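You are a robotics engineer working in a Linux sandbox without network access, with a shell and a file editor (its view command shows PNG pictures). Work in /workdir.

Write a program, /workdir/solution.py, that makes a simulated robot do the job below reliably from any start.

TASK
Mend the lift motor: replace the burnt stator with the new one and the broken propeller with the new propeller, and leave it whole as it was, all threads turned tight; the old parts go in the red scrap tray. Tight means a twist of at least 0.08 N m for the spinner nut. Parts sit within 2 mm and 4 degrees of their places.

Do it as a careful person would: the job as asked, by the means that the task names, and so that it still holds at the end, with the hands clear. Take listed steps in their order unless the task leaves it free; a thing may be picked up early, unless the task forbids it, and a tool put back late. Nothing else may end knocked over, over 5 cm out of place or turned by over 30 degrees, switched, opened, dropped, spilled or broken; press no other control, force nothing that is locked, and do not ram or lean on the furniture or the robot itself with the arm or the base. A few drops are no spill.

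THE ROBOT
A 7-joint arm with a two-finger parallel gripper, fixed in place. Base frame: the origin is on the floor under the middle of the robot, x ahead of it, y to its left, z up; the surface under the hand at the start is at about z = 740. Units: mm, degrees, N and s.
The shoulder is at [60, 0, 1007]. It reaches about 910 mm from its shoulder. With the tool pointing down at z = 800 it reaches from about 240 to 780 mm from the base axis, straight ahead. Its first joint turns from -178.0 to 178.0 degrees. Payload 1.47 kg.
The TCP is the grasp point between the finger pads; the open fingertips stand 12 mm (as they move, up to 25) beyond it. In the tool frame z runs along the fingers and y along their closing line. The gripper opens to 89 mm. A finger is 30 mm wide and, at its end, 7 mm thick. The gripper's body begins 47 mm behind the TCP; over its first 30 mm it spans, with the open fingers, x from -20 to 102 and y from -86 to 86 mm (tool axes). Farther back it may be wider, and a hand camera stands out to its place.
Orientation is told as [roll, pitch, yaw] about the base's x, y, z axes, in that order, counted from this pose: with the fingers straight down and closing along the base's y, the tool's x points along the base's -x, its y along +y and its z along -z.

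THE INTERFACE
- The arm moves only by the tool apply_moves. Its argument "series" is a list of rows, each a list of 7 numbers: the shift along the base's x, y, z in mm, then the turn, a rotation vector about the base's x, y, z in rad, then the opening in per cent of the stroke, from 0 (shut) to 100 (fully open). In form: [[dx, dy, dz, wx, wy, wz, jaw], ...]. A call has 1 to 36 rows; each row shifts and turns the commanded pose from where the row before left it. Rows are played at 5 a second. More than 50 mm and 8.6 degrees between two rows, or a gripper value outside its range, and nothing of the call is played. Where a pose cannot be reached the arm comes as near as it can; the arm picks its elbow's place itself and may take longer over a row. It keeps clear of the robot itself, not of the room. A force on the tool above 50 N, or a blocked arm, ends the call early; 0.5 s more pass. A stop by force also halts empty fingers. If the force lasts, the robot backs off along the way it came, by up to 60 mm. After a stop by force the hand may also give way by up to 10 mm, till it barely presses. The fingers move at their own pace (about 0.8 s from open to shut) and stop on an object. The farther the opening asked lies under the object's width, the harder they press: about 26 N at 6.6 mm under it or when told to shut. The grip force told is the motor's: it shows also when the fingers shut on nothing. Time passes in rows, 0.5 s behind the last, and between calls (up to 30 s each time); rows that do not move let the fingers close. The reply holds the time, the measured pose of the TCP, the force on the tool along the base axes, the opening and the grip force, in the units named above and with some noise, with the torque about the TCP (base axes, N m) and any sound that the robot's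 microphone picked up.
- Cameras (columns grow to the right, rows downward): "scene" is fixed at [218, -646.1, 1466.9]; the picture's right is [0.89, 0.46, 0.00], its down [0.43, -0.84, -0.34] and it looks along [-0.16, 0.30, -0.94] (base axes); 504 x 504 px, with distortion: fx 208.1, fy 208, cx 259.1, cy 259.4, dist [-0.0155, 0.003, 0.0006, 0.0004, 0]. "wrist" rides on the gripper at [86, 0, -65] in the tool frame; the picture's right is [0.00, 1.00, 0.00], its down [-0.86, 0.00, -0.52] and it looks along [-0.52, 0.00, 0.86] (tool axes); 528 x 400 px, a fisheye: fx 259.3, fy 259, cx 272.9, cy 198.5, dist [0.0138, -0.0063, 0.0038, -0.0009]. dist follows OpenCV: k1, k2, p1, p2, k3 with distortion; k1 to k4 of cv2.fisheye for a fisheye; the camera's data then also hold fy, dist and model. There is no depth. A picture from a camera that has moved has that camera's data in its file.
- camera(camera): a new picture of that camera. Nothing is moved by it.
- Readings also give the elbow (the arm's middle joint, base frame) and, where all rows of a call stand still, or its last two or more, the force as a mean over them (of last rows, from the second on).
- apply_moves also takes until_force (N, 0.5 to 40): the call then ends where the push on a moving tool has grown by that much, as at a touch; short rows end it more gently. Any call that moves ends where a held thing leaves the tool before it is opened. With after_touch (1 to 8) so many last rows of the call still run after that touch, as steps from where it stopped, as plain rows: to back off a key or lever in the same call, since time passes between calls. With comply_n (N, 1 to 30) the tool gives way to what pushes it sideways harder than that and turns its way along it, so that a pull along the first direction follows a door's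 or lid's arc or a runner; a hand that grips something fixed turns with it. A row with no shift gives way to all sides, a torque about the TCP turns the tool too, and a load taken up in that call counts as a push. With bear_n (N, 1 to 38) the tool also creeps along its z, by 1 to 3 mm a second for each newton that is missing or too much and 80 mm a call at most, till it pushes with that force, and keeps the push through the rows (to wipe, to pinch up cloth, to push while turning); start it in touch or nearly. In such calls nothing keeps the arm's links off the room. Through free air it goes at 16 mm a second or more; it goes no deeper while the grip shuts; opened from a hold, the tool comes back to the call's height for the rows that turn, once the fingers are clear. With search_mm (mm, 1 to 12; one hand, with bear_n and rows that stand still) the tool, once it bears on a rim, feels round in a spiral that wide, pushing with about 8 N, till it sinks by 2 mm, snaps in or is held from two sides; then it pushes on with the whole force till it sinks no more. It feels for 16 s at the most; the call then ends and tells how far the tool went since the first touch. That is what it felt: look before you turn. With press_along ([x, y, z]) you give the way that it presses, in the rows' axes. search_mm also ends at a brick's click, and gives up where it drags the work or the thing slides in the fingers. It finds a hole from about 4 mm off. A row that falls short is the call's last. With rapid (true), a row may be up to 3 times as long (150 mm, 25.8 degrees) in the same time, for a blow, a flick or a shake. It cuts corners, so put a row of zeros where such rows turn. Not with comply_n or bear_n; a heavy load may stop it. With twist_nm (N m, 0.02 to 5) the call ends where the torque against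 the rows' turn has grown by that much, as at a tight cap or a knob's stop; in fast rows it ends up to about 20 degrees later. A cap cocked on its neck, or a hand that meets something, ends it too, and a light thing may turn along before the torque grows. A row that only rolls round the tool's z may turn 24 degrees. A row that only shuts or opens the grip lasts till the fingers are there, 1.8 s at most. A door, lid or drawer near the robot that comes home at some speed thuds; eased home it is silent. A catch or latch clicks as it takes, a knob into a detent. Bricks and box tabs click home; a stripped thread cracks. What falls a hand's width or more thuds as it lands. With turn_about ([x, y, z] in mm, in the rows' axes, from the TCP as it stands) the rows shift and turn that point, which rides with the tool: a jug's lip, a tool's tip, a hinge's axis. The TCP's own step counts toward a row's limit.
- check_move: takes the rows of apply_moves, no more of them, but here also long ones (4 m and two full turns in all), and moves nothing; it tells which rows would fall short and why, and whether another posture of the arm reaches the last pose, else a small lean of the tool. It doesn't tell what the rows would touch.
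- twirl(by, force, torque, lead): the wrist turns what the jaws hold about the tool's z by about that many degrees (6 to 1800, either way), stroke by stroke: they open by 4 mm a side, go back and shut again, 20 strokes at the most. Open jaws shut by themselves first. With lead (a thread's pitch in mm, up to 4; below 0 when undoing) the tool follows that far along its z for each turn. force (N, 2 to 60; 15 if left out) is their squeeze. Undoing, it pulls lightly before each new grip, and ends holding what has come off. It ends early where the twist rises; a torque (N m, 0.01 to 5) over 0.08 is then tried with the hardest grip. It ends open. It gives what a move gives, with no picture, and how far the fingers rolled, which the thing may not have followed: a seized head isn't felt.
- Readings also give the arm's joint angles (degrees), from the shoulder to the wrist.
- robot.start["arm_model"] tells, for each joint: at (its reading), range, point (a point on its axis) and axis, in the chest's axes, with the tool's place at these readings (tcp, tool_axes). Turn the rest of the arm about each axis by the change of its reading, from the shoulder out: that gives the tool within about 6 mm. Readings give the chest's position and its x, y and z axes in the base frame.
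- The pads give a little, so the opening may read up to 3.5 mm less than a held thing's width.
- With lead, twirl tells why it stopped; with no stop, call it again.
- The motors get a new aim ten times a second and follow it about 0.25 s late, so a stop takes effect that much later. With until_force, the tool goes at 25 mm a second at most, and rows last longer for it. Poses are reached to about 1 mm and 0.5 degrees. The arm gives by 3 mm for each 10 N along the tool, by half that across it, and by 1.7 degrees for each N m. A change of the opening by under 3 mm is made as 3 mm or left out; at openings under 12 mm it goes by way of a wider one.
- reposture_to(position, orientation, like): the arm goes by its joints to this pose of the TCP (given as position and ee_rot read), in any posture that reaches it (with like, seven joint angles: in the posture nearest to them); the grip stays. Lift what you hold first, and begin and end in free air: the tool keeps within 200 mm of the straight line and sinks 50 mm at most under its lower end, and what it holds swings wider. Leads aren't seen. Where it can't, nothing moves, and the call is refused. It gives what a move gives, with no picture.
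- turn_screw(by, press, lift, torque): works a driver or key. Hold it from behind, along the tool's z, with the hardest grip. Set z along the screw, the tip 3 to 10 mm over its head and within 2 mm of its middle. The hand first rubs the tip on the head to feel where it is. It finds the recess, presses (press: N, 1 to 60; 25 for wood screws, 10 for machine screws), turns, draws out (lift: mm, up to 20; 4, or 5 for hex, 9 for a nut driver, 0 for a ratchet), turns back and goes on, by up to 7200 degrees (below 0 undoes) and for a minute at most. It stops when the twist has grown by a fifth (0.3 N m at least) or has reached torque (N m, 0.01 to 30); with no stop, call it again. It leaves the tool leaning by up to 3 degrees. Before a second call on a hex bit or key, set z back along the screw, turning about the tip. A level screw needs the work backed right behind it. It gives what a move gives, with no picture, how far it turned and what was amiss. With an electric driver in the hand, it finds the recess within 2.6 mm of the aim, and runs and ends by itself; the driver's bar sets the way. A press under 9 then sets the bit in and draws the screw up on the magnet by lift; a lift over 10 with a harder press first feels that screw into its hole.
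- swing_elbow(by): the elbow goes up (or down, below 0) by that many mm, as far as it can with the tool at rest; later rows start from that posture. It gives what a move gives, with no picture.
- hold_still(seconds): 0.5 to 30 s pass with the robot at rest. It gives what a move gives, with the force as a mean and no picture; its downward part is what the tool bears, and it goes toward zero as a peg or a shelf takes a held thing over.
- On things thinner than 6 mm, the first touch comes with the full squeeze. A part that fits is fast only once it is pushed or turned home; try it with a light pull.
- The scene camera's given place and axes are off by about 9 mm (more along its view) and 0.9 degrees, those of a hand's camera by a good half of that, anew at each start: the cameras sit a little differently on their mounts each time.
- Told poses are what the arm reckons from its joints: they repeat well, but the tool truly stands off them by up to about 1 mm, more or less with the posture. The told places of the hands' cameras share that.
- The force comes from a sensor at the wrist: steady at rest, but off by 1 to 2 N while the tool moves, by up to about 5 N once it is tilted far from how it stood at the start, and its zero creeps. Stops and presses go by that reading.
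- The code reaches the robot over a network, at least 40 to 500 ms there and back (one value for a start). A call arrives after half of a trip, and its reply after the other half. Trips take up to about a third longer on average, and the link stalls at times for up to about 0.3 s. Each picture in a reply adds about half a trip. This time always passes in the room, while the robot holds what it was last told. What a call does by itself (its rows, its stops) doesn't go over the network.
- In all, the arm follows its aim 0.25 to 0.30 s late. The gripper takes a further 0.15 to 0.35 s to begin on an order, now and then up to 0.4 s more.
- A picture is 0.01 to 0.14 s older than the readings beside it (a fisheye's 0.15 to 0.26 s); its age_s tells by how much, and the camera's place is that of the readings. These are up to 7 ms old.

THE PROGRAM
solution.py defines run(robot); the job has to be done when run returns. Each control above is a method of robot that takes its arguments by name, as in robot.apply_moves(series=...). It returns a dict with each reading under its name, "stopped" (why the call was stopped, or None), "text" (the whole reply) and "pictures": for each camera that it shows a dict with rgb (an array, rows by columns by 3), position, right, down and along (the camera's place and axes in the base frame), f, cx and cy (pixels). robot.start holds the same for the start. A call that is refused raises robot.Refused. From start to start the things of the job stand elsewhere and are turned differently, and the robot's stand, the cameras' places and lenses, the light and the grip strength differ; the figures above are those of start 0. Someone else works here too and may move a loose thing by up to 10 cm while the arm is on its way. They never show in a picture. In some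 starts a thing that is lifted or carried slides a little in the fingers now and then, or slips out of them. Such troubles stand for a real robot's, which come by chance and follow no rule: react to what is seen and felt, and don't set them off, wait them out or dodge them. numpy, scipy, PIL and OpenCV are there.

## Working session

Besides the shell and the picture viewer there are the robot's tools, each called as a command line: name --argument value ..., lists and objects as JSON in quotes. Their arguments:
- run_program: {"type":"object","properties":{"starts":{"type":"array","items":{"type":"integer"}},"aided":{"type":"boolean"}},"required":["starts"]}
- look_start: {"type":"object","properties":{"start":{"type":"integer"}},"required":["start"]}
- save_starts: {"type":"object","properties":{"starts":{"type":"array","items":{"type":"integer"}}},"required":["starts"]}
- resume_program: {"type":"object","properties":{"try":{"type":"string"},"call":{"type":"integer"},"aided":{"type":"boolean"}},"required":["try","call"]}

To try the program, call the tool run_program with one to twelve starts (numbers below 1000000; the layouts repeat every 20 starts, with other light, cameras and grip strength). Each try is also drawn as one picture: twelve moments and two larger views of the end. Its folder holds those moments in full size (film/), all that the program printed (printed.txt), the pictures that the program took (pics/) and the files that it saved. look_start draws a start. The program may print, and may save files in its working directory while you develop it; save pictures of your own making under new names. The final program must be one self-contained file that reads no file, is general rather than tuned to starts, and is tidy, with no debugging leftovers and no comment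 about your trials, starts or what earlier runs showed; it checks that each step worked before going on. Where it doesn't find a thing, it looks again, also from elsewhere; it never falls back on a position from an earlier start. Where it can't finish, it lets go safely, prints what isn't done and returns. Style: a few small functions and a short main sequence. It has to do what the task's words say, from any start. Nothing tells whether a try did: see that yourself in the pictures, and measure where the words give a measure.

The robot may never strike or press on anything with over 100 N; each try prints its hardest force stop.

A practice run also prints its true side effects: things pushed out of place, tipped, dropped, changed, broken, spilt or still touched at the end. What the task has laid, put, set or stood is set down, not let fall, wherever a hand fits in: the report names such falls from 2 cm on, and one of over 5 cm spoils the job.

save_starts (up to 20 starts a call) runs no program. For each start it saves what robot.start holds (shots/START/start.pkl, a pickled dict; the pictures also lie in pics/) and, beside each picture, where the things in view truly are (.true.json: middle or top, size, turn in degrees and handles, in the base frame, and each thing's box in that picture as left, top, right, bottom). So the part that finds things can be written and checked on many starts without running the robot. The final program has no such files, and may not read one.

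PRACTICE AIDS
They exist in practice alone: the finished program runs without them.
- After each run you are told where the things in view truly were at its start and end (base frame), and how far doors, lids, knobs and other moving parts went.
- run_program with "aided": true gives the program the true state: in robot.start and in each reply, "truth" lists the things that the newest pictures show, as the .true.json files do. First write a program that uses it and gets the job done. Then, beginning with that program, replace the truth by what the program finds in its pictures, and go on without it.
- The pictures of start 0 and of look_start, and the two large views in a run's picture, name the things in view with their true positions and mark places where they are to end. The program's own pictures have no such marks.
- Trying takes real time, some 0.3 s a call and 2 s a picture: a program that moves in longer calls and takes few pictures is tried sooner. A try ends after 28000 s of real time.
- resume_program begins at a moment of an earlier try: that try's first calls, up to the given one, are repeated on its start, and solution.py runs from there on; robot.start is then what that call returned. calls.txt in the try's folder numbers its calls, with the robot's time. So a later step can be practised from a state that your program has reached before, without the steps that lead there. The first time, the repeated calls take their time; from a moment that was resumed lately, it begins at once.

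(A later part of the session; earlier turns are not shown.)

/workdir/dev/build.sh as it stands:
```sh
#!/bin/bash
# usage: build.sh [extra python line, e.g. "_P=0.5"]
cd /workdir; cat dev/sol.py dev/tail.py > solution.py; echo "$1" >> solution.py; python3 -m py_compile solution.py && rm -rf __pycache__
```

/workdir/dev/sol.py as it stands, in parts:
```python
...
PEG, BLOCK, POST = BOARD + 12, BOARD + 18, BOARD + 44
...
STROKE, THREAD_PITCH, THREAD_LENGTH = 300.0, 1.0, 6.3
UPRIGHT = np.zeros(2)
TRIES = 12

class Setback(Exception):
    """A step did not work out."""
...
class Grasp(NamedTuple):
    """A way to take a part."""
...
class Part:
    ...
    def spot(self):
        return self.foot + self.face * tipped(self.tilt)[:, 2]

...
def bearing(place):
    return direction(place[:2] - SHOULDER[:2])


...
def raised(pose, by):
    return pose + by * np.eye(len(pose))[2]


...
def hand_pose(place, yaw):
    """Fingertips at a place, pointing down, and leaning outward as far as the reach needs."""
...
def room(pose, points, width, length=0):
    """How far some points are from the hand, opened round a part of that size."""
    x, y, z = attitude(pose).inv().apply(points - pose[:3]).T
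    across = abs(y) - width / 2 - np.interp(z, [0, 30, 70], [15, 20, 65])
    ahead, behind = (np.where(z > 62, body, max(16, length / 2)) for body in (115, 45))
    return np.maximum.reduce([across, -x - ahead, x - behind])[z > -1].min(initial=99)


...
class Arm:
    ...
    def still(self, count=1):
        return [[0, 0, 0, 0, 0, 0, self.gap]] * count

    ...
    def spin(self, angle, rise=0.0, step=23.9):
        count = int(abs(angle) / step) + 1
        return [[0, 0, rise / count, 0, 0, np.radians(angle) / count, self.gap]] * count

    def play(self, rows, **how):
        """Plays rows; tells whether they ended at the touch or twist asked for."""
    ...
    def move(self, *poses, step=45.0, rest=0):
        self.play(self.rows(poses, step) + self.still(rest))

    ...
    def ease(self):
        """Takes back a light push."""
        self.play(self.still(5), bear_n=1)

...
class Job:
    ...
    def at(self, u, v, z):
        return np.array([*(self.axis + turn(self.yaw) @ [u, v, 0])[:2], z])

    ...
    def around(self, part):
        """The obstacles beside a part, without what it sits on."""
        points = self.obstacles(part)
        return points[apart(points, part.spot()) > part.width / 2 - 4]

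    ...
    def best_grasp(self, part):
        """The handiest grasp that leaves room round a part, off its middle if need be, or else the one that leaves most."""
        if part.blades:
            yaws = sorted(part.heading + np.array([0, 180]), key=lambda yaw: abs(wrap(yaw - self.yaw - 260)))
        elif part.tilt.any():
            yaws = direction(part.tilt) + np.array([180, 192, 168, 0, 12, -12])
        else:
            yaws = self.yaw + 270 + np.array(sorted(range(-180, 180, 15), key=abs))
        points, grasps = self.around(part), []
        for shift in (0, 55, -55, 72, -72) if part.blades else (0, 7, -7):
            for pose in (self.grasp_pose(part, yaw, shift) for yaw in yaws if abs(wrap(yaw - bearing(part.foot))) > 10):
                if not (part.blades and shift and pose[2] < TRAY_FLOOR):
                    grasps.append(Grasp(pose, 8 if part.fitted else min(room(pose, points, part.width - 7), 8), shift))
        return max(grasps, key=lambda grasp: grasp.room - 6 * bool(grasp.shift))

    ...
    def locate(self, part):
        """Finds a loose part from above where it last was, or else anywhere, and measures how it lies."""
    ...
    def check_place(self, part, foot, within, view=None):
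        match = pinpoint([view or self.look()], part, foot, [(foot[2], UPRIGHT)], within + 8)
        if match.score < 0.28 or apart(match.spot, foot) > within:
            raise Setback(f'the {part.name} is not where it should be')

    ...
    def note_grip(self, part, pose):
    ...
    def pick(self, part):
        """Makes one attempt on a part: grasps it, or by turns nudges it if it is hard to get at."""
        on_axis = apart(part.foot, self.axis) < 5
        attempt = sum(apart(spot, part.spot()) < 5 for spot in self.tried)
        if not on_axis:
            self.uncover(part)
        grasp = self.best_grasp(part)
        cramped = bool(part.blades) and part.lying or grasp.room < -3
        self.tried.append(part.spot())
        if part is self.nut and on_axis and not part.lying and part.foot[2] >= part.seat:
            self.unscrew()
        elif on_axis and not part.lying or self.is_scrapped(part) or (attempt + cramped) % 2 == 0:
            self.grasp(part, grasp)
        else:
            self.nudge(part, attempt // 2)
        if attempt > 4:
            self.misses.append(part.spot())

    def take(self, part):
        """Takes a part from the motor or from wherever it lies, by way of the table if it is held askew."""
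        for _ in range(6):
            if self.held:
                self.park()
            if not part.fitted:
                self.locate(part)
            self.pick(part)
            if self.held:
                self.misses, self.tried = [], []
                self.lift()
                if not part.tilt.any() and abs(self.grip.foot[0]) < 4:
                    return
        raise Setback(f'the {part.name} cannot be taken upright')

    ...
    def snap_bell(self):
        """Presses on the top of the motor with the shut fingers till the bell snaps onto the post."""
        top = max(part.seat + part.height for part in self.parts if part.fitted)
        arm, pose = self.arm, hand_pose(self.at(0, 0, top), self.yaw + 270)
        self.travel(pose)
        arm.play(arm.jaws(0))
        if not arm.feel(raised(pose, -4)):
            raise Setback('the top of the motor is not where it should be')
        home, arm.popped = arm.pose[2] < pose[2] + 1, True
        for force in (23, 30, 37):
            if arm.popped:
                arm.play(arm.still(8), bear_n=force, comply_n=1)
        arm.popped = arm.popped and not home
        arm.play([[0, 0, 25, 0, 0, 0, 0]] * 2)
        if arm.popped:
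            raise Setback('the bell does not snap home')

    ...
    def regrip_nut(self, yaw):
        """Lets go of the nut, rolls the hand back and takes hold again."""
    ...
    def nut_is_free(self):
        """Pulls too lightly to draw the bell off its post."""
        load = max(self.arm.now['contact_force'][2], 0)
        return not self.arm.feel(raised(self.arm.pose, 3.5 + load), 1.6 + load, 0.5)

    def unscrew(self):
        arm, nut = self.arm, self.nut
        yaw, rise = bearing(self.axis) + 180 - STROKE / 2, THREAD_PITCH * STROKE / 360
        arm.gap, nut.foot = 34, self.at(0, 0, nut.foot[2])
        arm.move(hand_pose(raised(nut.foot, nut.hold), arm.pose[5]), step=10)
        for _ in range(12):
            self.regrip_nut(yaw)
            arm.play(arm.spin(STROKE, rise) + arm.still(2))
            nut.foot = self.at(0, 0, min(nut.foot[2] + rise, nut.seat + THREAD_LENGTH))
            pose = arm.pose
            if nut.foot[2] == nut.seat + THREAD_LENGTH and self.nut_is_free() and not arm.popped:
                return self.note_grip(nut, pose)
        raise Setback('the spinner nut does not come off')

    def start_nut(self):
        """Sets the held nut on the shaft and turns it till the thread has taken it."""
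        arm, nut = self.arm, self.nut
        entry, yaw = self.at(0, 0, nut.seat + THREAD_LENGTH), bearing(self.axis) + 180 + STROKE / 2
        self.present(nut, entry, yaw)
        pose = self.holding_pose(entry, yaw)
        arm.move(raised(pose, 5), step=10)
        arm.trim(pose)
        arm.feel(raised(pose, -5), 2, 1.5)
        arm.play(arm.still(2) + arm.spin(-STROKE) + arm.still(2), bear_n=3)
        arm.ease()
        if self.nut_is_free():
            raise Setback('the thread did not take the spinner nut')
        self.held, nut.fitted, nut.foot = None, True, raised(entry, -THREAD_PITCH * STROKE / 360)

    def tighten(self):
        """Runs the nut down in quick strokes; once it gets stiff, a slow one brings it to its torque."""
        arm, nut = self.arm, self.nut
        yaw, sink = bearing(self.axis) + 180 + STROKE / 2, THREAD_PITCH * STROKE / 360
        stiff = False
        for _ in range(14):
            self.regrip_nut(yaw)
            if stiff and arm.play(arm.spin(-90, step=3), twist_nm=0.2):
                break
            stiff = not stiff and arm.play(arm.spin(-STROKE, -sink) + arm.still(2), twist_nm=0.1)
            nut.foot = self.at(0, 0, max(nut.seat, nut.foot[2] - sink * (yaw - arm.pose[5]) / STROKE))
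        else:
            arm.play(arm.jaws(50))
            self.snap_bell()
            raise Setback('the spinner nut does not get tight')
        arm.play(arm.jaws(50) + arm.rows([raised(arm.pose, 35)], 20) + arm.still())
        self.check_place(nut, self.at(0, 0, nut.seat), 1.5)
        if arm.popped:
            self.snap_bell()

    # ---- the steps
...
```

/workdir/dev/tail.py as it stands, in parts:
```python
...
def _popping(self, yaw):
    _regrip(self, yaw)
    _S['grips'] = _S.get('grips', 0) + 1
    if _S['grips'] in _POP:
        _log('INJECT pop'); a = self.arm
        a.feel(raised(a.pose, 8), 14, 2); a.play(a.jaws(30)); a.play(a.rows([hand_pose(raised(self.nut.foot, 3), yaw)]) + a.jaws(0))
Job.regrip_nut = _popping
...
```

```bash
cd /workdir; python3 - <<'E'
s=open('dev/sol.py').read()
s=s.replace("""        self.check_place(nut, self.at(0, 0, nut.seat), 1.5)
        if arm.popped:
            self.snap_bell()
""","""        self.check_place(nut, self.at(0, 0, nut.seat), 1.5)
""")
s=s.replace("""        if arm.popped:
            self.snap_bell()
            raise Setback('the bell came loose under the spinner nut')
""","")
old=s[s.index("    def unscrew(self):"):s.index("    def start_nut(self):")]
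new='''    def unscrew(self):
        """Undoes the nut, bearing down on it. On a loose bell a pull tells nothing, so then it gets extra strokes."""
        arm, nut = self.arm, self.nut
        yaw, rise = bearing(self.axis) + 180 - STROKE / 2, THREAD_PITCH * STROKE / 360
        arm.gap, nut.foot = 34, self.at(0, 0, nut.foot[2])
        arm.move(hand_pose(raised(nut.foot, nut.hold), arm.pose[5]), step=10)
        for stroke in range(13):
            self.regrip_nut(yaw)
            arm.play(arm.still(2) + arm.spin(STROKE) + arm.still(), bear_n=4)
            for part in (self.collar, self.broken, self.bell):
                part.foot[2] += POP * (part.fitted and arm.popped and part.foot[2] == part.seat)
            end = nut.seat + THREAD_LENGTH + POP * arm.popped
            nut.foot = self.at(0, 0, min(nut.foot[2] + rise, end))
            if nut.foot[2] == end:
                arm.ease()
                pose = arm.pose
                if self.nut_is_free():
                    return self.note_grip(nut, pose)
        raise Setback('the spinner nut does not come off')

'''
s=s.replace(old,new)
open('dev/sol.py','w').write(s)
E
grep -n "popped" dev/sol.py
```

```text
468:        self.popped = False  # the bell was last heard to come off its post
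507:            self.popped = 'heard: pop' in text or self.popped and 'heard: snap' not in text
1004:        home, arm.popped = arm.pose[2] < pose[2] + 1, True
1006:            if arm.popped:
1008:        arm.popped = arm.popped and not home
1010:        if arm.popped:
1039:                part.foot[2] += POP * (part.fitted and arm.popped and part.foot[2] == part.seat)
1040:            end = nut.seat + THREAD_LENGTH + POP * arm.popped
```

```bash
cd /workdir; python3 - <<'E'
s=open('dev/sol.py').read()
old=s[s.index("    def unscrew(self):"):s.index("    def start_nut(self):")]
new='''    def unscrew(self):
        """Undoes the nut while bearing down on it, so that the bell neither rises nor turns along."""
        arm, nut = self.arm, self.nut
        yaw, rise = bearing(self.axis) + 180 - STROKE / 2, THREAD_PITCH * STROKE / 360
        arm.gap, nut.foot = 34, self.at(0, 0, nut.foot[2])
        arm.move(hand_pose(raised(nut.foot, nut.hold), arm.pose[5]), step=10)
        for _ in range(13):
            self.regrip_nut(yaw)
            arm.play(arm.still(2) + arm.spin(STROKE) + arm.still(), bear_n=4)
            end = nut.seat + THREAD_LENGTH + LOOSE * arm.popped
            nut.foot = self.at(0, 0, min(nut.foot[2] + rise, end))
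            if nut.foot[2] == end:
                arm.ease()
                pose = arm.pose
                if self.nut_is_free():
                    return self.note_grip(nut, pose)
        raise Setback('the spinner nut does not come off')

'''
s=s.replace(old,new)
s=s.replace("""        self.tried.append(part.spot())
        if part is self.nut""","""        self.tried.append(part.spot())
        if part is self.nut""")
s=s.replace("""            if not part.fitted:
                self.locate(part)
            self.pick(part)""","""            if not part.fitted:
                self.locate(part)
            elif self.arm.popped and self.bell.fitted:
                part.foot = self.at(0, 0, max(part.foot[2], part.seat + LOOSE))
            self.pick(part)""")
s=s.replace("""UPRIGHT = np.zeros(2)
""","""LOOSE = 2.0  # how far the bell stands over its seat when it is not snapped on
UPRIGHT = np.zeros(2)
""")
s=s.replace("top = max(part.seat + part.height for part in self.parts if part.fitted)","top = max(part.foot[2] + part.height for part in self.parts if part.fitted)")
s=s.replace("arm.play(arm.spin(-STROKE, -sink) + arm.still(2), twist_nm=0.1)","arm.play(arm.spin(-STROKE, -sink) + arm.still(2), twist_nm=0.1)")
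open('dev/sol.py','w').write(s)
E
dev/build.sh "_P=1.0; _SEED=5; _TIMES=2; _ONLY=('broken propeller','new propeller'); _POP=(3,)"; sed -i 's/a.feel(raised(a.pose, 8), 14, 2); a.play(a.jaws(30)); a.play(a.rows(\[hand_pose(raised(self.nut.foot, 3), yaw)\]) + a.jaws(0))/a.feel(raised(a.pose, 8), 14, 2); a.play(a.jaws(30)); a.play(a.rows([hand_pose(raised(self.nut.foot, 3), yaw)]) + a.jaws(0))/' solution.py
```

```text
(no output)
```

run_program --starts '[2,8,15,19]' --aided true

```text
start 2: the program ran to its end; ended at 1556 s after 564 calls; force stops 0; side effects: none; picture: runs/031_start2/film.png
truly, at the start (base frame, mm): new stator middle [415.0, -418.0, 753.0], turned -131.0 degrees; new propeller middle [609.0, -433.0, 766.0], turned 135.0 degrees; propeller collar middle [436.0, -542.0, 816.0], turned -135.0 degrees; motor bell middle [436.0, -542.0, 802.0], turned -135.0 degrees; spinner nut middle [436.0, -542.0, 833.0], turned -135.0 degrees; burnt stator middle [436.0, -542.0, 785.0], turned -135.0 degrees; broken propeller middle [445.0, -530.0, 806.0], turned -127.0 degrees; lift scrap top [314.0, -714.0, 753.0], turned -135.0 degrees
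truly, at the end (base frame, mm): new stator middle [436.0, -543.0, 785.0], turned -48.0 degrees; new propeller middle [436.0, -543.0, 806.0], turned -128.0 degrees; propeller collar middle [436.0, -543.0, 816.0], turned -70.0 degrees; motor bell middle [436.0, -543.0, 802.0], turned -76.0 degrees; spinner nut middle [436.0, -543.0, 833.0], turned -21.0 degrees; burnt stator middle [259.0, -689.0, 760.0], turned -135.0 degrees; broken propeller middle [331.0, -709.0, 758.0], turned 135.0 degrees; lift scrap top [314.0, -714.0, 753.0], turned -135.0 degrees; motor test block middle [436.0, -543.0, 771.0], turned -135.0 degrees; blue project board middle [461.0, -567.0, 756.0], turned -135.0 degrees; red scrap tray middle [314.0, -714.0, 761.0], turned -135.0 degrees; lift motor leaflet middle [637.0, -764.0, 873.0], turned -128.0 degrees
the fingers met something over the broken propeller
the new propeller is not in the fingers
the new propeller is not in the fingers
the fingers met something over the new propeller
the fingers met something over the new propeller
the new propeller cannot be found
the fingers met something over the new propeller
The motor is mended.

start 8: the program ran to its end; ended at 898 s after 355 calls; force stops 0; side effects: none; picture: runs/031_start8/film.png
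truly, at the start (base frame, mm): new stator middle [503.0, -347.0, 756.0], turned -9.0 degrees; new propeller middle [716.0, -327.0, 766.0], turned 135.0 degrees; motor bell middle [542.0, -436.0, 802.0], turned -135.0 degrees; spinner nut middle [542.0, -436.0, 833.0], turned -135.0 degrees; broken propeller middle [551.0, -424.0, 806.0], turned -127.0 degrees; lift scrap top [420.0, -608.0, 753.0], turned -135.0 degrees; landing pad middle [243.0, -757.0, 764.0], its own corners [[245.0, -767.0, 741.0], [253.0, -642.0, 750.0], [271.0, -712.0, 830.0], [236.0, -911.0, 741.0]], 19% lying open
truly, at the end (base frame, mm): new stator middle [542.0, -436.0, 785.0], turned -17.0 degrees; new propeller middle [542.0, -436.0, 806.0], turned -128.0 degrees; propeller collar middle [542.0, -436.0, 816.0], turned -22.0 degrees; motor bell middle [542.0, -437.0, 802.0], turned -15.0 degrees; spinner nut middle [542.0, -437.0, 833.0], turned -13.0 degrees; burnt stator middle [364.0, -585.0, 760.0], turned -135.0 degrees; broken propeller middle [420.0, -566.0, 758.0], turned 135.0 degrees; lift scrap top [420.0, -608.0, 753.0], turned -135.0 degrees; motor test block middle [542.0, -437.0, 771.0], turned -135.0 degrees; blue project board middle [567.0, -461.0, 756.0], turned -135.0 degrees; red scrap tray middle [420.0, -608.0, 761.0], turned -135.0 degrees; lift motor leaflet middle [747.0, -650.0, 873.0], turned -138.0 degrees
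stopped in row 11: the held thing left the tool; the commanded pose is
the new propeller is not in the fingers
The motor is mended.

start 15: the program ran to its end; ended at 1046 s after 394 calls; force stops 0; side effects: none; picture: runs/031_start15/film.png
truly, at the start (base frame, mm): new stator middle [481.0, -354.0, 753.0], turned 82.0 degrees; new propeller middle [716.0, -327.0, 766.0], turned 135.0 degrees; propeller collar middle [542.0, -436.0, 816.0], turned -135.0 degrees; motor bell middle [542.0, -436.0, 802.0], turned -135.0 degrees; spinner nut middle [542.0, -436.0, 833.0], turned -135.0 degrees; burnt stator middle [542.0, -436.0, 785.0], turned -135.0 degrees; broken propeller middle [551.0, -424.0, 806.0], turned -127.0 degrees; lift scrap top [420.0, -608.0, 753.0], turned -135.0 degrees
truly, at the end (base frame, mm): new stator middle [542.0, -437.0, 785.0], turned -164.0 degrees; new propeller middle [542.0, -437.0, 806.0], turned -127.0 degrees; propeller collar middle [543.0, -437.0, 816.0], turned -36.0 degrees; motor bell middle [542.0, -437.0, 802.0], turned -15.0 degrees; spinner nut middle [542.0, -437.0, 833.0], turned -16.0 degrees; burnt stator middle [364.0, -585.0, 760.0], turned -135.0 degrees; broken propeller middle [430.0, -565.0, 758.0], turned -48.0 degrees; lift scrap top [420.0, -609.0, 753.0], turned -135.0 degrees; motor test block middle [542.0, -437.0, 771.0], turned -135.0 degrees; blue project board middle [567.0, -461.0, 756.0], turned -135.0 degrees; red scrap tray middle [420.0, -609.0, 761.0], turned -135.0 degrees; lift motor leaflet middle [741.0, -655.0, 873.0], turned -138.0 degrees
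truly, parts that move: card spares box inner wall turns from 90 (shut) to 0 (open) degrees: 0 at the start, 0 to 0 on the way, 0 at the end
the fingers met something over the broken propeller
the fingers met something over the broken propeller
the fingers met something over the broken propeller
the fingers met something over the broken propeller
the new propeller is not in the fingers
The motor is mended.

start 19: the program ran to its end; ended at 977 s after 394 calls; force stops 0; side effects: none; picture: runs/031_start19/film.png
truly, at the start (base frame, mm): new stator middle [558.0, -496.0, 756.0], turned -77.0 degrees; new propeller middle [609.0, -433.0, 766.0], turned 135.0 degrees; propeller collar middle [436.0, -542.0, 816.0], turned -135.0 degrees; motor bell middle [436.0, -542.0, 802.0], turned -135.0 degrees; spinner nut middle [436.0, -542.0, 833.0], turned -135.0 degrees; burnt stator middle [436.0, -542.0, 785.0], turned -135.0 degrees; broken propeller middle [445.0, -530.0, 806.0], turned -127.0 degrees; lift scrap top [314.0, -714.0, 753.0], turned -135.0 degrees; motor test block middle [436.0, -542.0, 771.0], turned -135.0 degrees
truly, at the end (base frame, mm): new stator middle [437.0, -543.0, 785.0], turned -73.0 degrees; new propeller middle [437.0, -543.0, 806.0], turned -127.0 degrees; propeller collar middle [437.0, -542.0, 816.0], turned 2.0 degrees; motor bell middle [437.0, -543.0, 802.0], turned -14.0 degrees; spinner nut middle [437.0, -543.0, 833.0], turned -21.0 degrees; burnt stator middle [258.0, -693.0, 760.0], turned -134.0 degrees; broken propeller middle [331.0, -709.0, 758.0], turned 135.0 degrees; lift scrap top [314.0, -714.0, 753.0], turned -135.0 degrees; motor test block middle [437.0, -543.0, 771.0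], turned -135.0 degrees; blue project board middle [461.0, -567.0, 756.0], turned -135.0 degrees; red scrap tray middle [314.0, -714.0, 761.0], turned -135.0 degrees; lift motor leaflet middle [642.0, -742.0, 873.0], turned -134.0 degrees
the fingers met something over the broken propeller
the fingers met something over the broken propeller
The motor is mended.
```

```bash
cd /workdir; sed -n 28,72p runs/031_start2/log.txt | cut -c1-170 | sed 's/  */ /g'; grep -E "INJECT|PRINT|= locate|> nudge|= best_grasp|FAILED|> uncover" runs/031_start2/log.txt | cut -c1-220 | sed 's/  */ /g' | head -80
```

```text
> unscrew
 17 t28 app 1 [ 436.4 -542.9 847. ] [ 0.1 0.1 43. ] F [-0.2 0. 0. ] Tz -0.01 gap 33.9 j -17 14 75 
 18 t30 app 4 [ 436.9 -542.2 847.9] [ 0. 0.2 -25.5] F [ 0.3 -0.3 0.1] Tz -0.01 gap 30.1 j -30 24 138 
 19 t32 app 2 [ 436.3 -542.4 846.8] [ 0. 0.2 -25.2] F [ 0.1 0.1 -0.3] Tz 0.02 gap 20.0 j -30 24 138 
 20 t36 app 16 bear_=4 [ 436.5 -542.7 847.5] [ 0. -0.2 -85.2] F [-0.1 -0.1 4.9] Tz -0.02 gap 19.5 j 22 -18 -141 
 21 t41 app 14 [ 436.2 -542.2 844. ] [ -0.1 -0.2 -25.2] F [ 0. 0. -0.3] Tz -0.01 gap 29.6 j -34 28 136 
 22 t42 app 2 [ 436.2 -542.4 847.7] [ 0.1 0.3 -25. ] F [ 0.3 -0.5 -0.4] Tz -0.02 gap 20.8 j -34 28 136 
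 23 t46 app 16 bear_=4 [ 436.5 -542.4 848.2] [ 0. 0.1 -85.1] F [-1.1 2.2 4.4] Tz -0.02 gap 20.8 j 18 -15 -143 
 24 t51 app 14 [ 436.2 -542.5 845.7] [ -0.1 0.1 -25.4] F [-0.1 -0.4 -0.4] Tz 0.01 gap 29.6 j -36 30 136 
 25 t53 app 2 [ 436.4 -542.6 848.7] [ -0.1 0.1 -25.3] F [-0.2 -1.4 0.7] Tz 0.01 gap 20.8 j -36 30 136 
INJECT pop
 26 t54 app 5 until=14 [ 436.5 -542.2 854.7] [ 0. 0.2 -25.3] F [-0.3 -0.3 -1.7] Tz 0.0 gap 20.8 j -37 29 136 heard: pop
 27 t56 app 1 [ 436.6 -541.9 856.4] [ 0. 0.1 -25.3] F [ 0.1 -0.3 -0.7] Tz 0.0 gap 29.6 j -37 29 136 
 28 t57 app 2 [ 435.8 -542.9 849.8] [ -0.1 0.1 -25.3] F [0.2 0. 0.3] Tz 0.0 gap 20.8 j -37 30 136 
 29 t62 app 16 bear_=4 [ 436.4 -542.5 850.5] [ 0.1 -0.2 -85.2] F [-1.4 1.2 4.2] Tz 0.01 gap 20.3 j 16 -13 -143 
 30 t66 app 14 [ 436.8 -542.8 847.9] [ 0.2 0. -25.3] F [-0.2 -0.3 -0.3] Tz -0.01 gap 29.6 j -38 31 135 
 31 t68 app 2 [ 435.9 -541.9 848.9] [ 0.2 0.1 -25.2] F [-0.2 -0.1 -0.3] Tz 0.0 gap 20.0 j -38 31 135 
 32 t72 app 16 bear_=4 [ 436.3 -542.3 849.8] [ 0.2 0.1 -85.2] F [-0.7 2.2 4.3] Tz 0.0 gap 20.0 j 15 -12 -144 
 33 t76 app 14 [ 434.8 -542.3 847.4] [ 0. -0.2 -25.1] F [-0.2 -0.5 -0.3] Tz 0.01 gap 30.1 j -39 32 134 
 34 t78 app 2 [ 437. -541.9 849.5] [ -0.2 0.6 -25.3] F [-0.6 -0.4 -0.3] Tz 0.0 gap 20.8 j -39 31 135 
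 35 t82 app 16 bear_=4 [ 436.7 -542.7 850. ] [ -0.1 0.1 -85. ] F [-2.3 0.6 3.7] Tz 0.0 gap 20.8 j 15 -12 -144 
 36 t86 app 14 [ 437.2 -542.6 847. ] [ 0. 0.1 -25.5] F [ 0.1 -0.6 0. ] Tz 0.0 gap 30.1 j -39 32 135 
 37 t88 app 2 [ 436.4 -541.7 852.2] [ 0. 0.1 -25.4] F [-0.3 -0.2 0.4] Tz 0.0 gap 20.3 j -39 32 135 
 38 t92 app 16 bear_=4 [ 437.1 -542. 852.6] [ -0.2 0.1 -85.1] F [-1.7 1.1 4.2] Tz -0.01 gap 20.3 j 14 -11 -144 
 39 t97 app 14 [ 436.8 -541.7 849.4] [ -0.1 0. -25.4] F [ 0. -0.2 -0.3] Tz 0.0 gap 29.6 j -39 32 135 
 40 t98 app 2 [ 436. -543.1 851.3] [ -0.1 0.1 -25.2] F [-0.1 0.3 -0.2] Tz 0.0 gap 20.0 j -39 32 134 
 41 t102 app 16 bear_=4 [ 436.6 -542.6 852. ] [ 0. 0. -85.1] F [-1.9 1.6 4.7] Tz 0.0 gap 20.0 j 14 -11 -145 
 42 t107 app 14 [ 436.8 -542.2 849.5] [ 0. 0.1 -25.6] F [ 0.1 0.1 -0.1] Tz 0.01 gap 30.1 j -39 32 135 
 43 t108 app 2 [ 435.6 -543.2 853. ] [ 0. 0.1 -24.9] F [-0.2 0.4 0.1] Tz -0.01 gap 20.8 j -39 32 134 
 44 t112 app 16 bear_=4 [ 436.6 -542.7 853.2] [ 0.1 0.1 -84.7] F [-0.9 1.4 4.3] Tz -0.01 gap 20.8 j 14 -11 -145 
 45 t117 app 14 [ 434.9 -542.6 849.6] [ 0.2 -0.1 -25.5] F [-0.2 -0.7 -0.2] Tz 0.0 gap 30.1 j -40 32 134 
 46 t118 app 2 [ 437.1 -542.3 853.5] [ -0.3 0.1 -25.3] F [-0.1 -0.4 -0.6] Tz 0.0 gap 20.8 j -40 32 135 
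 47 t123 app 16 bear_=4 [ 437.3 -542.9 853.5] [ -0.1 -0.1 -85.1] F [-0.2 -0.3 3.6] Tz 0.01 gap 20.8 j 14 -11 -145 
 48 t127 app 14 [ 436.2 -543.2 850.3] [ 0.1 0.2 -25.5] F [-0.5 -0.3 -0.4] Tz 0.01 gap 29.6 j -40 32 135 
 49 t128 app 2 [ 436.8 -541.8 854.3] [ -0.3 0. -25.2] F [-0.6 -0.5 -0.3] Tz 0.01 gap 20.0 j -40 32 134 
 50 t133 app 16 bear_=4 [ 437.4 -542. 854.1] [ -0.4 -0.1 -85. ] F [-0.5 -0.1 3.6] Tz 0.0 gap 19.5 j 14 -11 -144 
 51 t134 app 5 bear_=1 [ 437.3 -541.8 854.1] [ -0.5 0. -85. ] F [-0.2 -0.1 2.4] Tz 0.02 gap 19.5 j 13 -11 -144 
 52 t138 app 13 until=3.8000000000000003 [ 437. -541.6 860.4] [ -0.5 0. -85. ] F [ 0.2 -0.5 -0.2] Tz 0.0 gap 19.5 j 14 -11 -145 
 53 t139 app 2 [ 437.6 -540.7 875.8] [ -0.5 0.1 -85. ] F [-0.4 0.1 -0.7] Tz 0.0 gap 19.5 j 14 -11 -145 
> lay
 54 t142 app 15 [ 234.1 -516.2 807.5] [ 0.3 -0.2 -136.7] F [ 0. -0.7 -0.4] Tz 0.01 gap 19.5 j 2 -1 -114 
 55 t146 app 15 until=3 [ 234.4 -516.7 766.6] [ 0.3 -0.1 -137.2] F [0. 0. 0.7] Tz 0.01 gap 19.5 j 2 -1 -113 row 14: the force on the tool changed by as much 
 56 t148 app 5 [ 233.8 -516.3 807.9] [ 0.3 -0.1 -137.2] F [-0.1 -0.3 -0.4] Tz 0.0 gap 34.7 j 2 -1 -114 
> put_aside collar
> grasp collar
INJECT pop
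PRINT Setback: the fingers met something over the broken propeller
 = locate broken propeller [ 436.6 -542.7 801. ] mid [ 436.6 -542.7 806.5] tilt [0. 0.] head 111.4 TRUE [431.0, -529.0, 808.0] foot 802.0 yaw -68.0 tilt 0
 = best_grasp broken propeller uv [-0.8 -0.9] room 8.0 shift 0 yaw -22 z 802.8
INJECT broken propeller 16 of 25
PRINT Setback: stopped by injection: the held thing left the tool
 = locate broken propeller [ 352.3 -639.7 762.4] mid [ 353.5 -640.8 767.7] tilt [ 12.2 -11.9] head 6.2 TRUE [369.0, -639.0, 765.0] foot 742.0 yaw -172.0 tilt 17
> uncover broken propeller
 = best_grasp broken propeller uv [ 17.2 -127.8] room 5.6 shift 72 yaw -127 z 768.6
INJECT broken propeller 25 of 29
PRINT Setback: stopped by injection: the held thing left the tool
 = locate broken propeller [ 423.6 -368.6 740. ] mid [ 423.6 -368.6 745.5] tilt [0. 0.] head -144.1 TRUE [411.0, -377.0, 745.0] foot 740.0 yaw 36.0 tilt 0
> uncover broken propeller
 = best_grasp broken propeller uv [-135.7 109. ] room 2.7 shift 0 yaw 83 z 741.8
 = locate new stator [ 416.9 -419.9 745.8] mid [ 415.5 -418.3 752.5] tilt [-11. 12.7] head -2.3 TRUE [415.0, -418.0, 753.0] foot 739.0 yaw -131.0 tilt 19
> uncover new stator
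 = best_grasp new stator uv [-106.9 69.3] room -1.9 shift 7 yaw 178 z 747.2
 = locate new stator [ 440.2 -324. 740. ] mid [ 440.2 -324. 747. ] tilt [0. 0.] head 7.1 TRUE [439.0, -324.0, 747.0] foot 740.0 yaw -38.0 tilt 0
> uncover new stator
 = best_grasp new stator uv [-157. 151.5] room 8.0 shift 0 yaw -90 z 741.5
 = locate bell [ 336.5 -421.3 740. ] mid [ 336.5 -421.3 766. ] tilt [0. 0.] head 10.6 TRUE [337.0, -421.0, 766.0] foot 740.0 yaw -80.0 tilt 0
> uncover bell
 = best_grasp bell uv [-156.6 9.4] room 8.0 shift 0 yaw -90 z 746.0
 = locate new propeller [ 609.7 -432.7 761. ] mid [ 609.7 -432.7 766.5] tilt [0. 0.] head 134.9 TRUE [610.0, -433.0, 766.0] foot 761.0 yaw 135.0 tilt 0
> uncover new propeller
 = best_grasp new propeller uv [ 38.1 201.4] room 8.0 shift 55 yaw -178 z 757.0
PRINT Setback: the new propeller is not in the fingers
 = locate new propeller [ 604.1 -435.7 782.5] mid [ 608.4 -432.3 782.7] tilt [68.6 54.3] head -34.2 TRUE [609.0, -433.0, 783.0] foot 741.0 yaw 130.0 tilt 89
> uncover new propeller
 = best_grasp new propeller uv [ 37.3 206.2] room 8.0 shift 55 yaw -167 z 784.0
> nudge new propeller
 = locate new propeller [ 604.8 -436.2 783.5] mid [ 609.1 -432.7 783.7] tilt [68.5 55.5] head -34.4 TRUE [609.0, -433.0, 783.0] foot 741.0 yaw 130.0 tilt 89
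> uncover new propeller
 = best_grasp new propeller uv [ 38.1 206.4] room 8.0 shift 55 yaw -167 z 784.2
PRINT Setback: the new propeller is not in the fingers
 = locate new propeller [ 617.3 -416.5 755.5] mid [ 619.6 -413.8 759.7] tilt [25.4 30.5] head -32.1 TRUE [620.0, -414.0, 760.0] foot 739.0 yaw 147.0 tilt 41
> uncover new propeller
 = best_grasp new propeller uv [ 30.6 224.9] room -15.8 shift 0 yaw -165 z 750.3
> nudge new propeller
 = locate new propeller [ 619.9 -414.3 753.5] mid [ 620.8 -412.1 758.4] tilt [ 9.3 24.2] head -5.3 TRUE [621.0, -412.0, 759.0] foot 736.0 yaw 174.0 tilt 28
> uncover new propeller
 = best_grasp new propeller uv [ 29.5 225.7] room 8.0 shift 72 yaw -138 z 753.2
> nudge new propeller
 = locate new propeller [ 617.4 -409.8 750.4] mid [ 617.9 -409. 755.8] tilt [5.3 8.9] head 134.6 TRUE [618.0, -409.0, 756.0] foot 745.0 yaw 135.0 tilt 10
> uncover new propeller
 = best_grasp new propeller uv [ 26.1 224.5] room -12.7 shift 0 yaw -178 z 750.2
> nudge new propeller
 = locate new propeller [ 618.2 -408.1 750.7] mid [ 618.4 -407.5 756.1] tilt [2. 6.9] head -32.6 TRUE [618.0, -407.0, 756.0] foot 746.0 yaw 148.0 tilt 9
> uncover new propeller
 = best_grasp new propeller uv [ 25.2 225.5] room -13.4 shift 0 yaw -166 z 751.1
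> nudge new propeller
 = locate new propeller [ 618.7 -407.7 751. ] mid [ 619.3 -407.2 756.4] tilt [6.1 5. ] head -29.3 TRUE [619.0, -407.0, 756.0] foot 742.0 yaw 151.0 tilt 10
> uncover new propeller
 = best_grasp new propeller uv [ 26. 226.5] room -12.6 shift 0 yaw -162 z 751.3
> nudge new propeller
 = locate new propeller [ 619.7 -404.5 749. ] mid [ 619.7 -404.5 754.5] tilt [0. 0.] head 162.9 TRUE [619.0, -405.0, 754.0] foot 749.0 yaw 164.0 tilt 0
> uncover new propeller
 = best_grasp new propeller uv [ 24.3 228. ] room -10.1 shift 0 yaw 30 z 750.8
PRINT Setback: the fingers met something over the new propeller
 = locate new propeller [ 619.7 -404.8 749. ] mid [ 619.7 -404.8 754.5] tilt [0. 0.] head -17.2 TRUE [619.0, -405.0, 754.0] foot 749.0 yaw 164.0 tilt 0
> uncover new propeller
 = best_grasp new propeller uv [ 24.5 227.7] room -10.4 shift 0 yaw 30 z 750.8
> nudge new propeller
 = locate new propeller [ 619.6 -404.6 749. ] mid [ 619.6 -404.6 754.5] tilt [0. 0.] head -17.1 TRUE [619.0, -405.0, 754.0] foot 749.0 yaw 164.0 tilt 0
> uncover new propeller
 = best_grasp new propeller uv [ 24.3 227.8] room -10.3 shift 0 yaw -150 z 750.8
PRINT Setback: the fingers met something over the new propeller
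 = locate new propeller [ 619.1 -404.4 749. ] mid [ 619.1 -404.4 754.5] tilt [0. 0.] head 163.1 TRUE [619.0, -405.0, 754.0] foot 749.0 yaw 164.0 tilt 0
> uncover new propeller
 = best_grasp new propeller uv [ 23.8 227.5] room -10.2 shift 0 yaw -150 z 750.8
> nudge new propeller
 = measure new propeller FAILED
 = measure new propeller FAILED
 = measure new propeller FAILED
PRINT Setback: the new propeller cannot be found
 = locate new propeller [ 620.4 -405.2 749. ] mid [ 620.4 -405.2 754.5] tilt [0. 0.] head -62.5 TRUE [620.0, -405.0, 755.0] foot 747.0 yaw 118.0 tilt 1
> uncover new propeller
 = best_grasp new propeller uv [ 25.3 228. ] room -8.0 shift 0 yaw -15 z 750.8
> nudge new propeller
 = locate new propeller [ 621.5 -403.6 749. ] mid [ 621.5 -403.6 754.5] tilt [0. 0.] head -72.6 TRUE [621.0, -404.0, 755.0] foot 745.0 yaw 108.0 tilt 2
```

```bash
cd /workdir; python3 - <<'E'
s=open('dev/sol.py').read()
s=s.replace("""        points, grasps = self.around(part), []
""","""        points, grasps, seated = self.around(part), [], part.fitted or part.foot[2] == PEG
""")
s=s.replace("grasps.append(Grasp(pose, 8 if part.fitted else min(room(pose, points, part.width - 7), 8), shift))","grasps.append(Grasp(pose, 8 if seated else min(room(pose, points, part.width - 7), 8), shift))")
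open('dev/sol.py','w').write(s)
E
grep -h "best_grasp new propeller" runs/031*/log.txt runs/028*/log.txt | awk '$0 ~ /z 7(57|62)/' | cut -c1-120; grep -h "= locate new propeller" runs/031*/log.txt runs/028*/log.txt | grep "foot 761" | cut -c1-140
```

```text
  = best_grasp new propeller uv [ 42.  200.8] room 8.0 shift 55 yaw -179 z 757.0
  = best_grasp new propeller uv [ 45.2 199.8] room 8.0 shift 0 yaw 180 z 762.8
  = best_grasp new propeller uv [ 38.1 201.4] room 8.0 shift 55 yaw -178 z 757.0
  = best_grasp new propeller uv [ 41.6 200.5] room 8.0 shift 55 yaw -179 z 757.0
  = best_grasp new propeller uv [ 45.5 200. ] room 8.0 shift 0 yaw -180 z 762.8
  = best_grasp new propeller uv [ 45.4 200. ] room 8.0 shift 0 yaw -180 z 762.8
  = best_grasp new propeller uv [ 45.2 200. ] room 8.0 shift 0 yaw -180 z 762.8
  = best_grasp new propeller uv [ 45.1 199.6] room 8.0 shift 0 yaw 180 z 762.8
  = locate new propeller [ 716.  -327.3  761. ] mid [ 716.  -327.3  766.5] tilt [0. 0.] head -44.9 TRUE [716.0, -327.0, 766.0] foot 761.0 ya
  = locate new propeller [ 610.2 -433.2  761. ] mid [ 610.2 -433.2  766.5] tilt [0. 0.] head 134.7 TRUE [610.0, -433.0, 766.0] foot 761.0 ya
  = locate new propeller [ 609.7 -432.7  761. ] mid [ 609.7 -432.7  766.5] tilt [0. 0.] head 134.9 TRUE [610.0, -433.0, 766.0] foot 761.0 ya
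  = locate new propeller [ 715. -327.  761.] mid [ 715.  -327.   766.5] tilt [0. 0.] head -45.1 TRUE [716.0, -327.0, 766.0] foot 761.0 yaw 1
  = locate new propeller [ 645.1 -256.8  761. ] mid [ 645.1 -256.8  766.5] tilt [0. 0.] head -45.0 TRUE [645.0, -256.0, 766.0] foot 761.0 ya
  = locate new propeller [ 574.8 -468.1  761. ] mid [ 574.8 -468.1  766.5] tilt [0. 0.] head -44.7 TRUE [574.0, -468.0, 766.0] foot 761.0 ya
  = locate new propeller [ 610.1 -362.4  761. ] mid [ 610.1 -362.4  766.5] tilt [0. 0.] head -45.0 TRUE [610.0, -362.0, 766.0] foot 761.0 ya
  = locate new propeller [637.4 173.8 761. ] mid [637.4 173.8 766.5] tilt [0. 0.] head -0.3 TRUE [637.0, 175.0, 766.0] foot 761.0 yaw -180.0
```

```bash
cd /workdir; cp dev/sol.py dev/sol_v5.py; dev/build.sh ""
```

```text
(no output)
```

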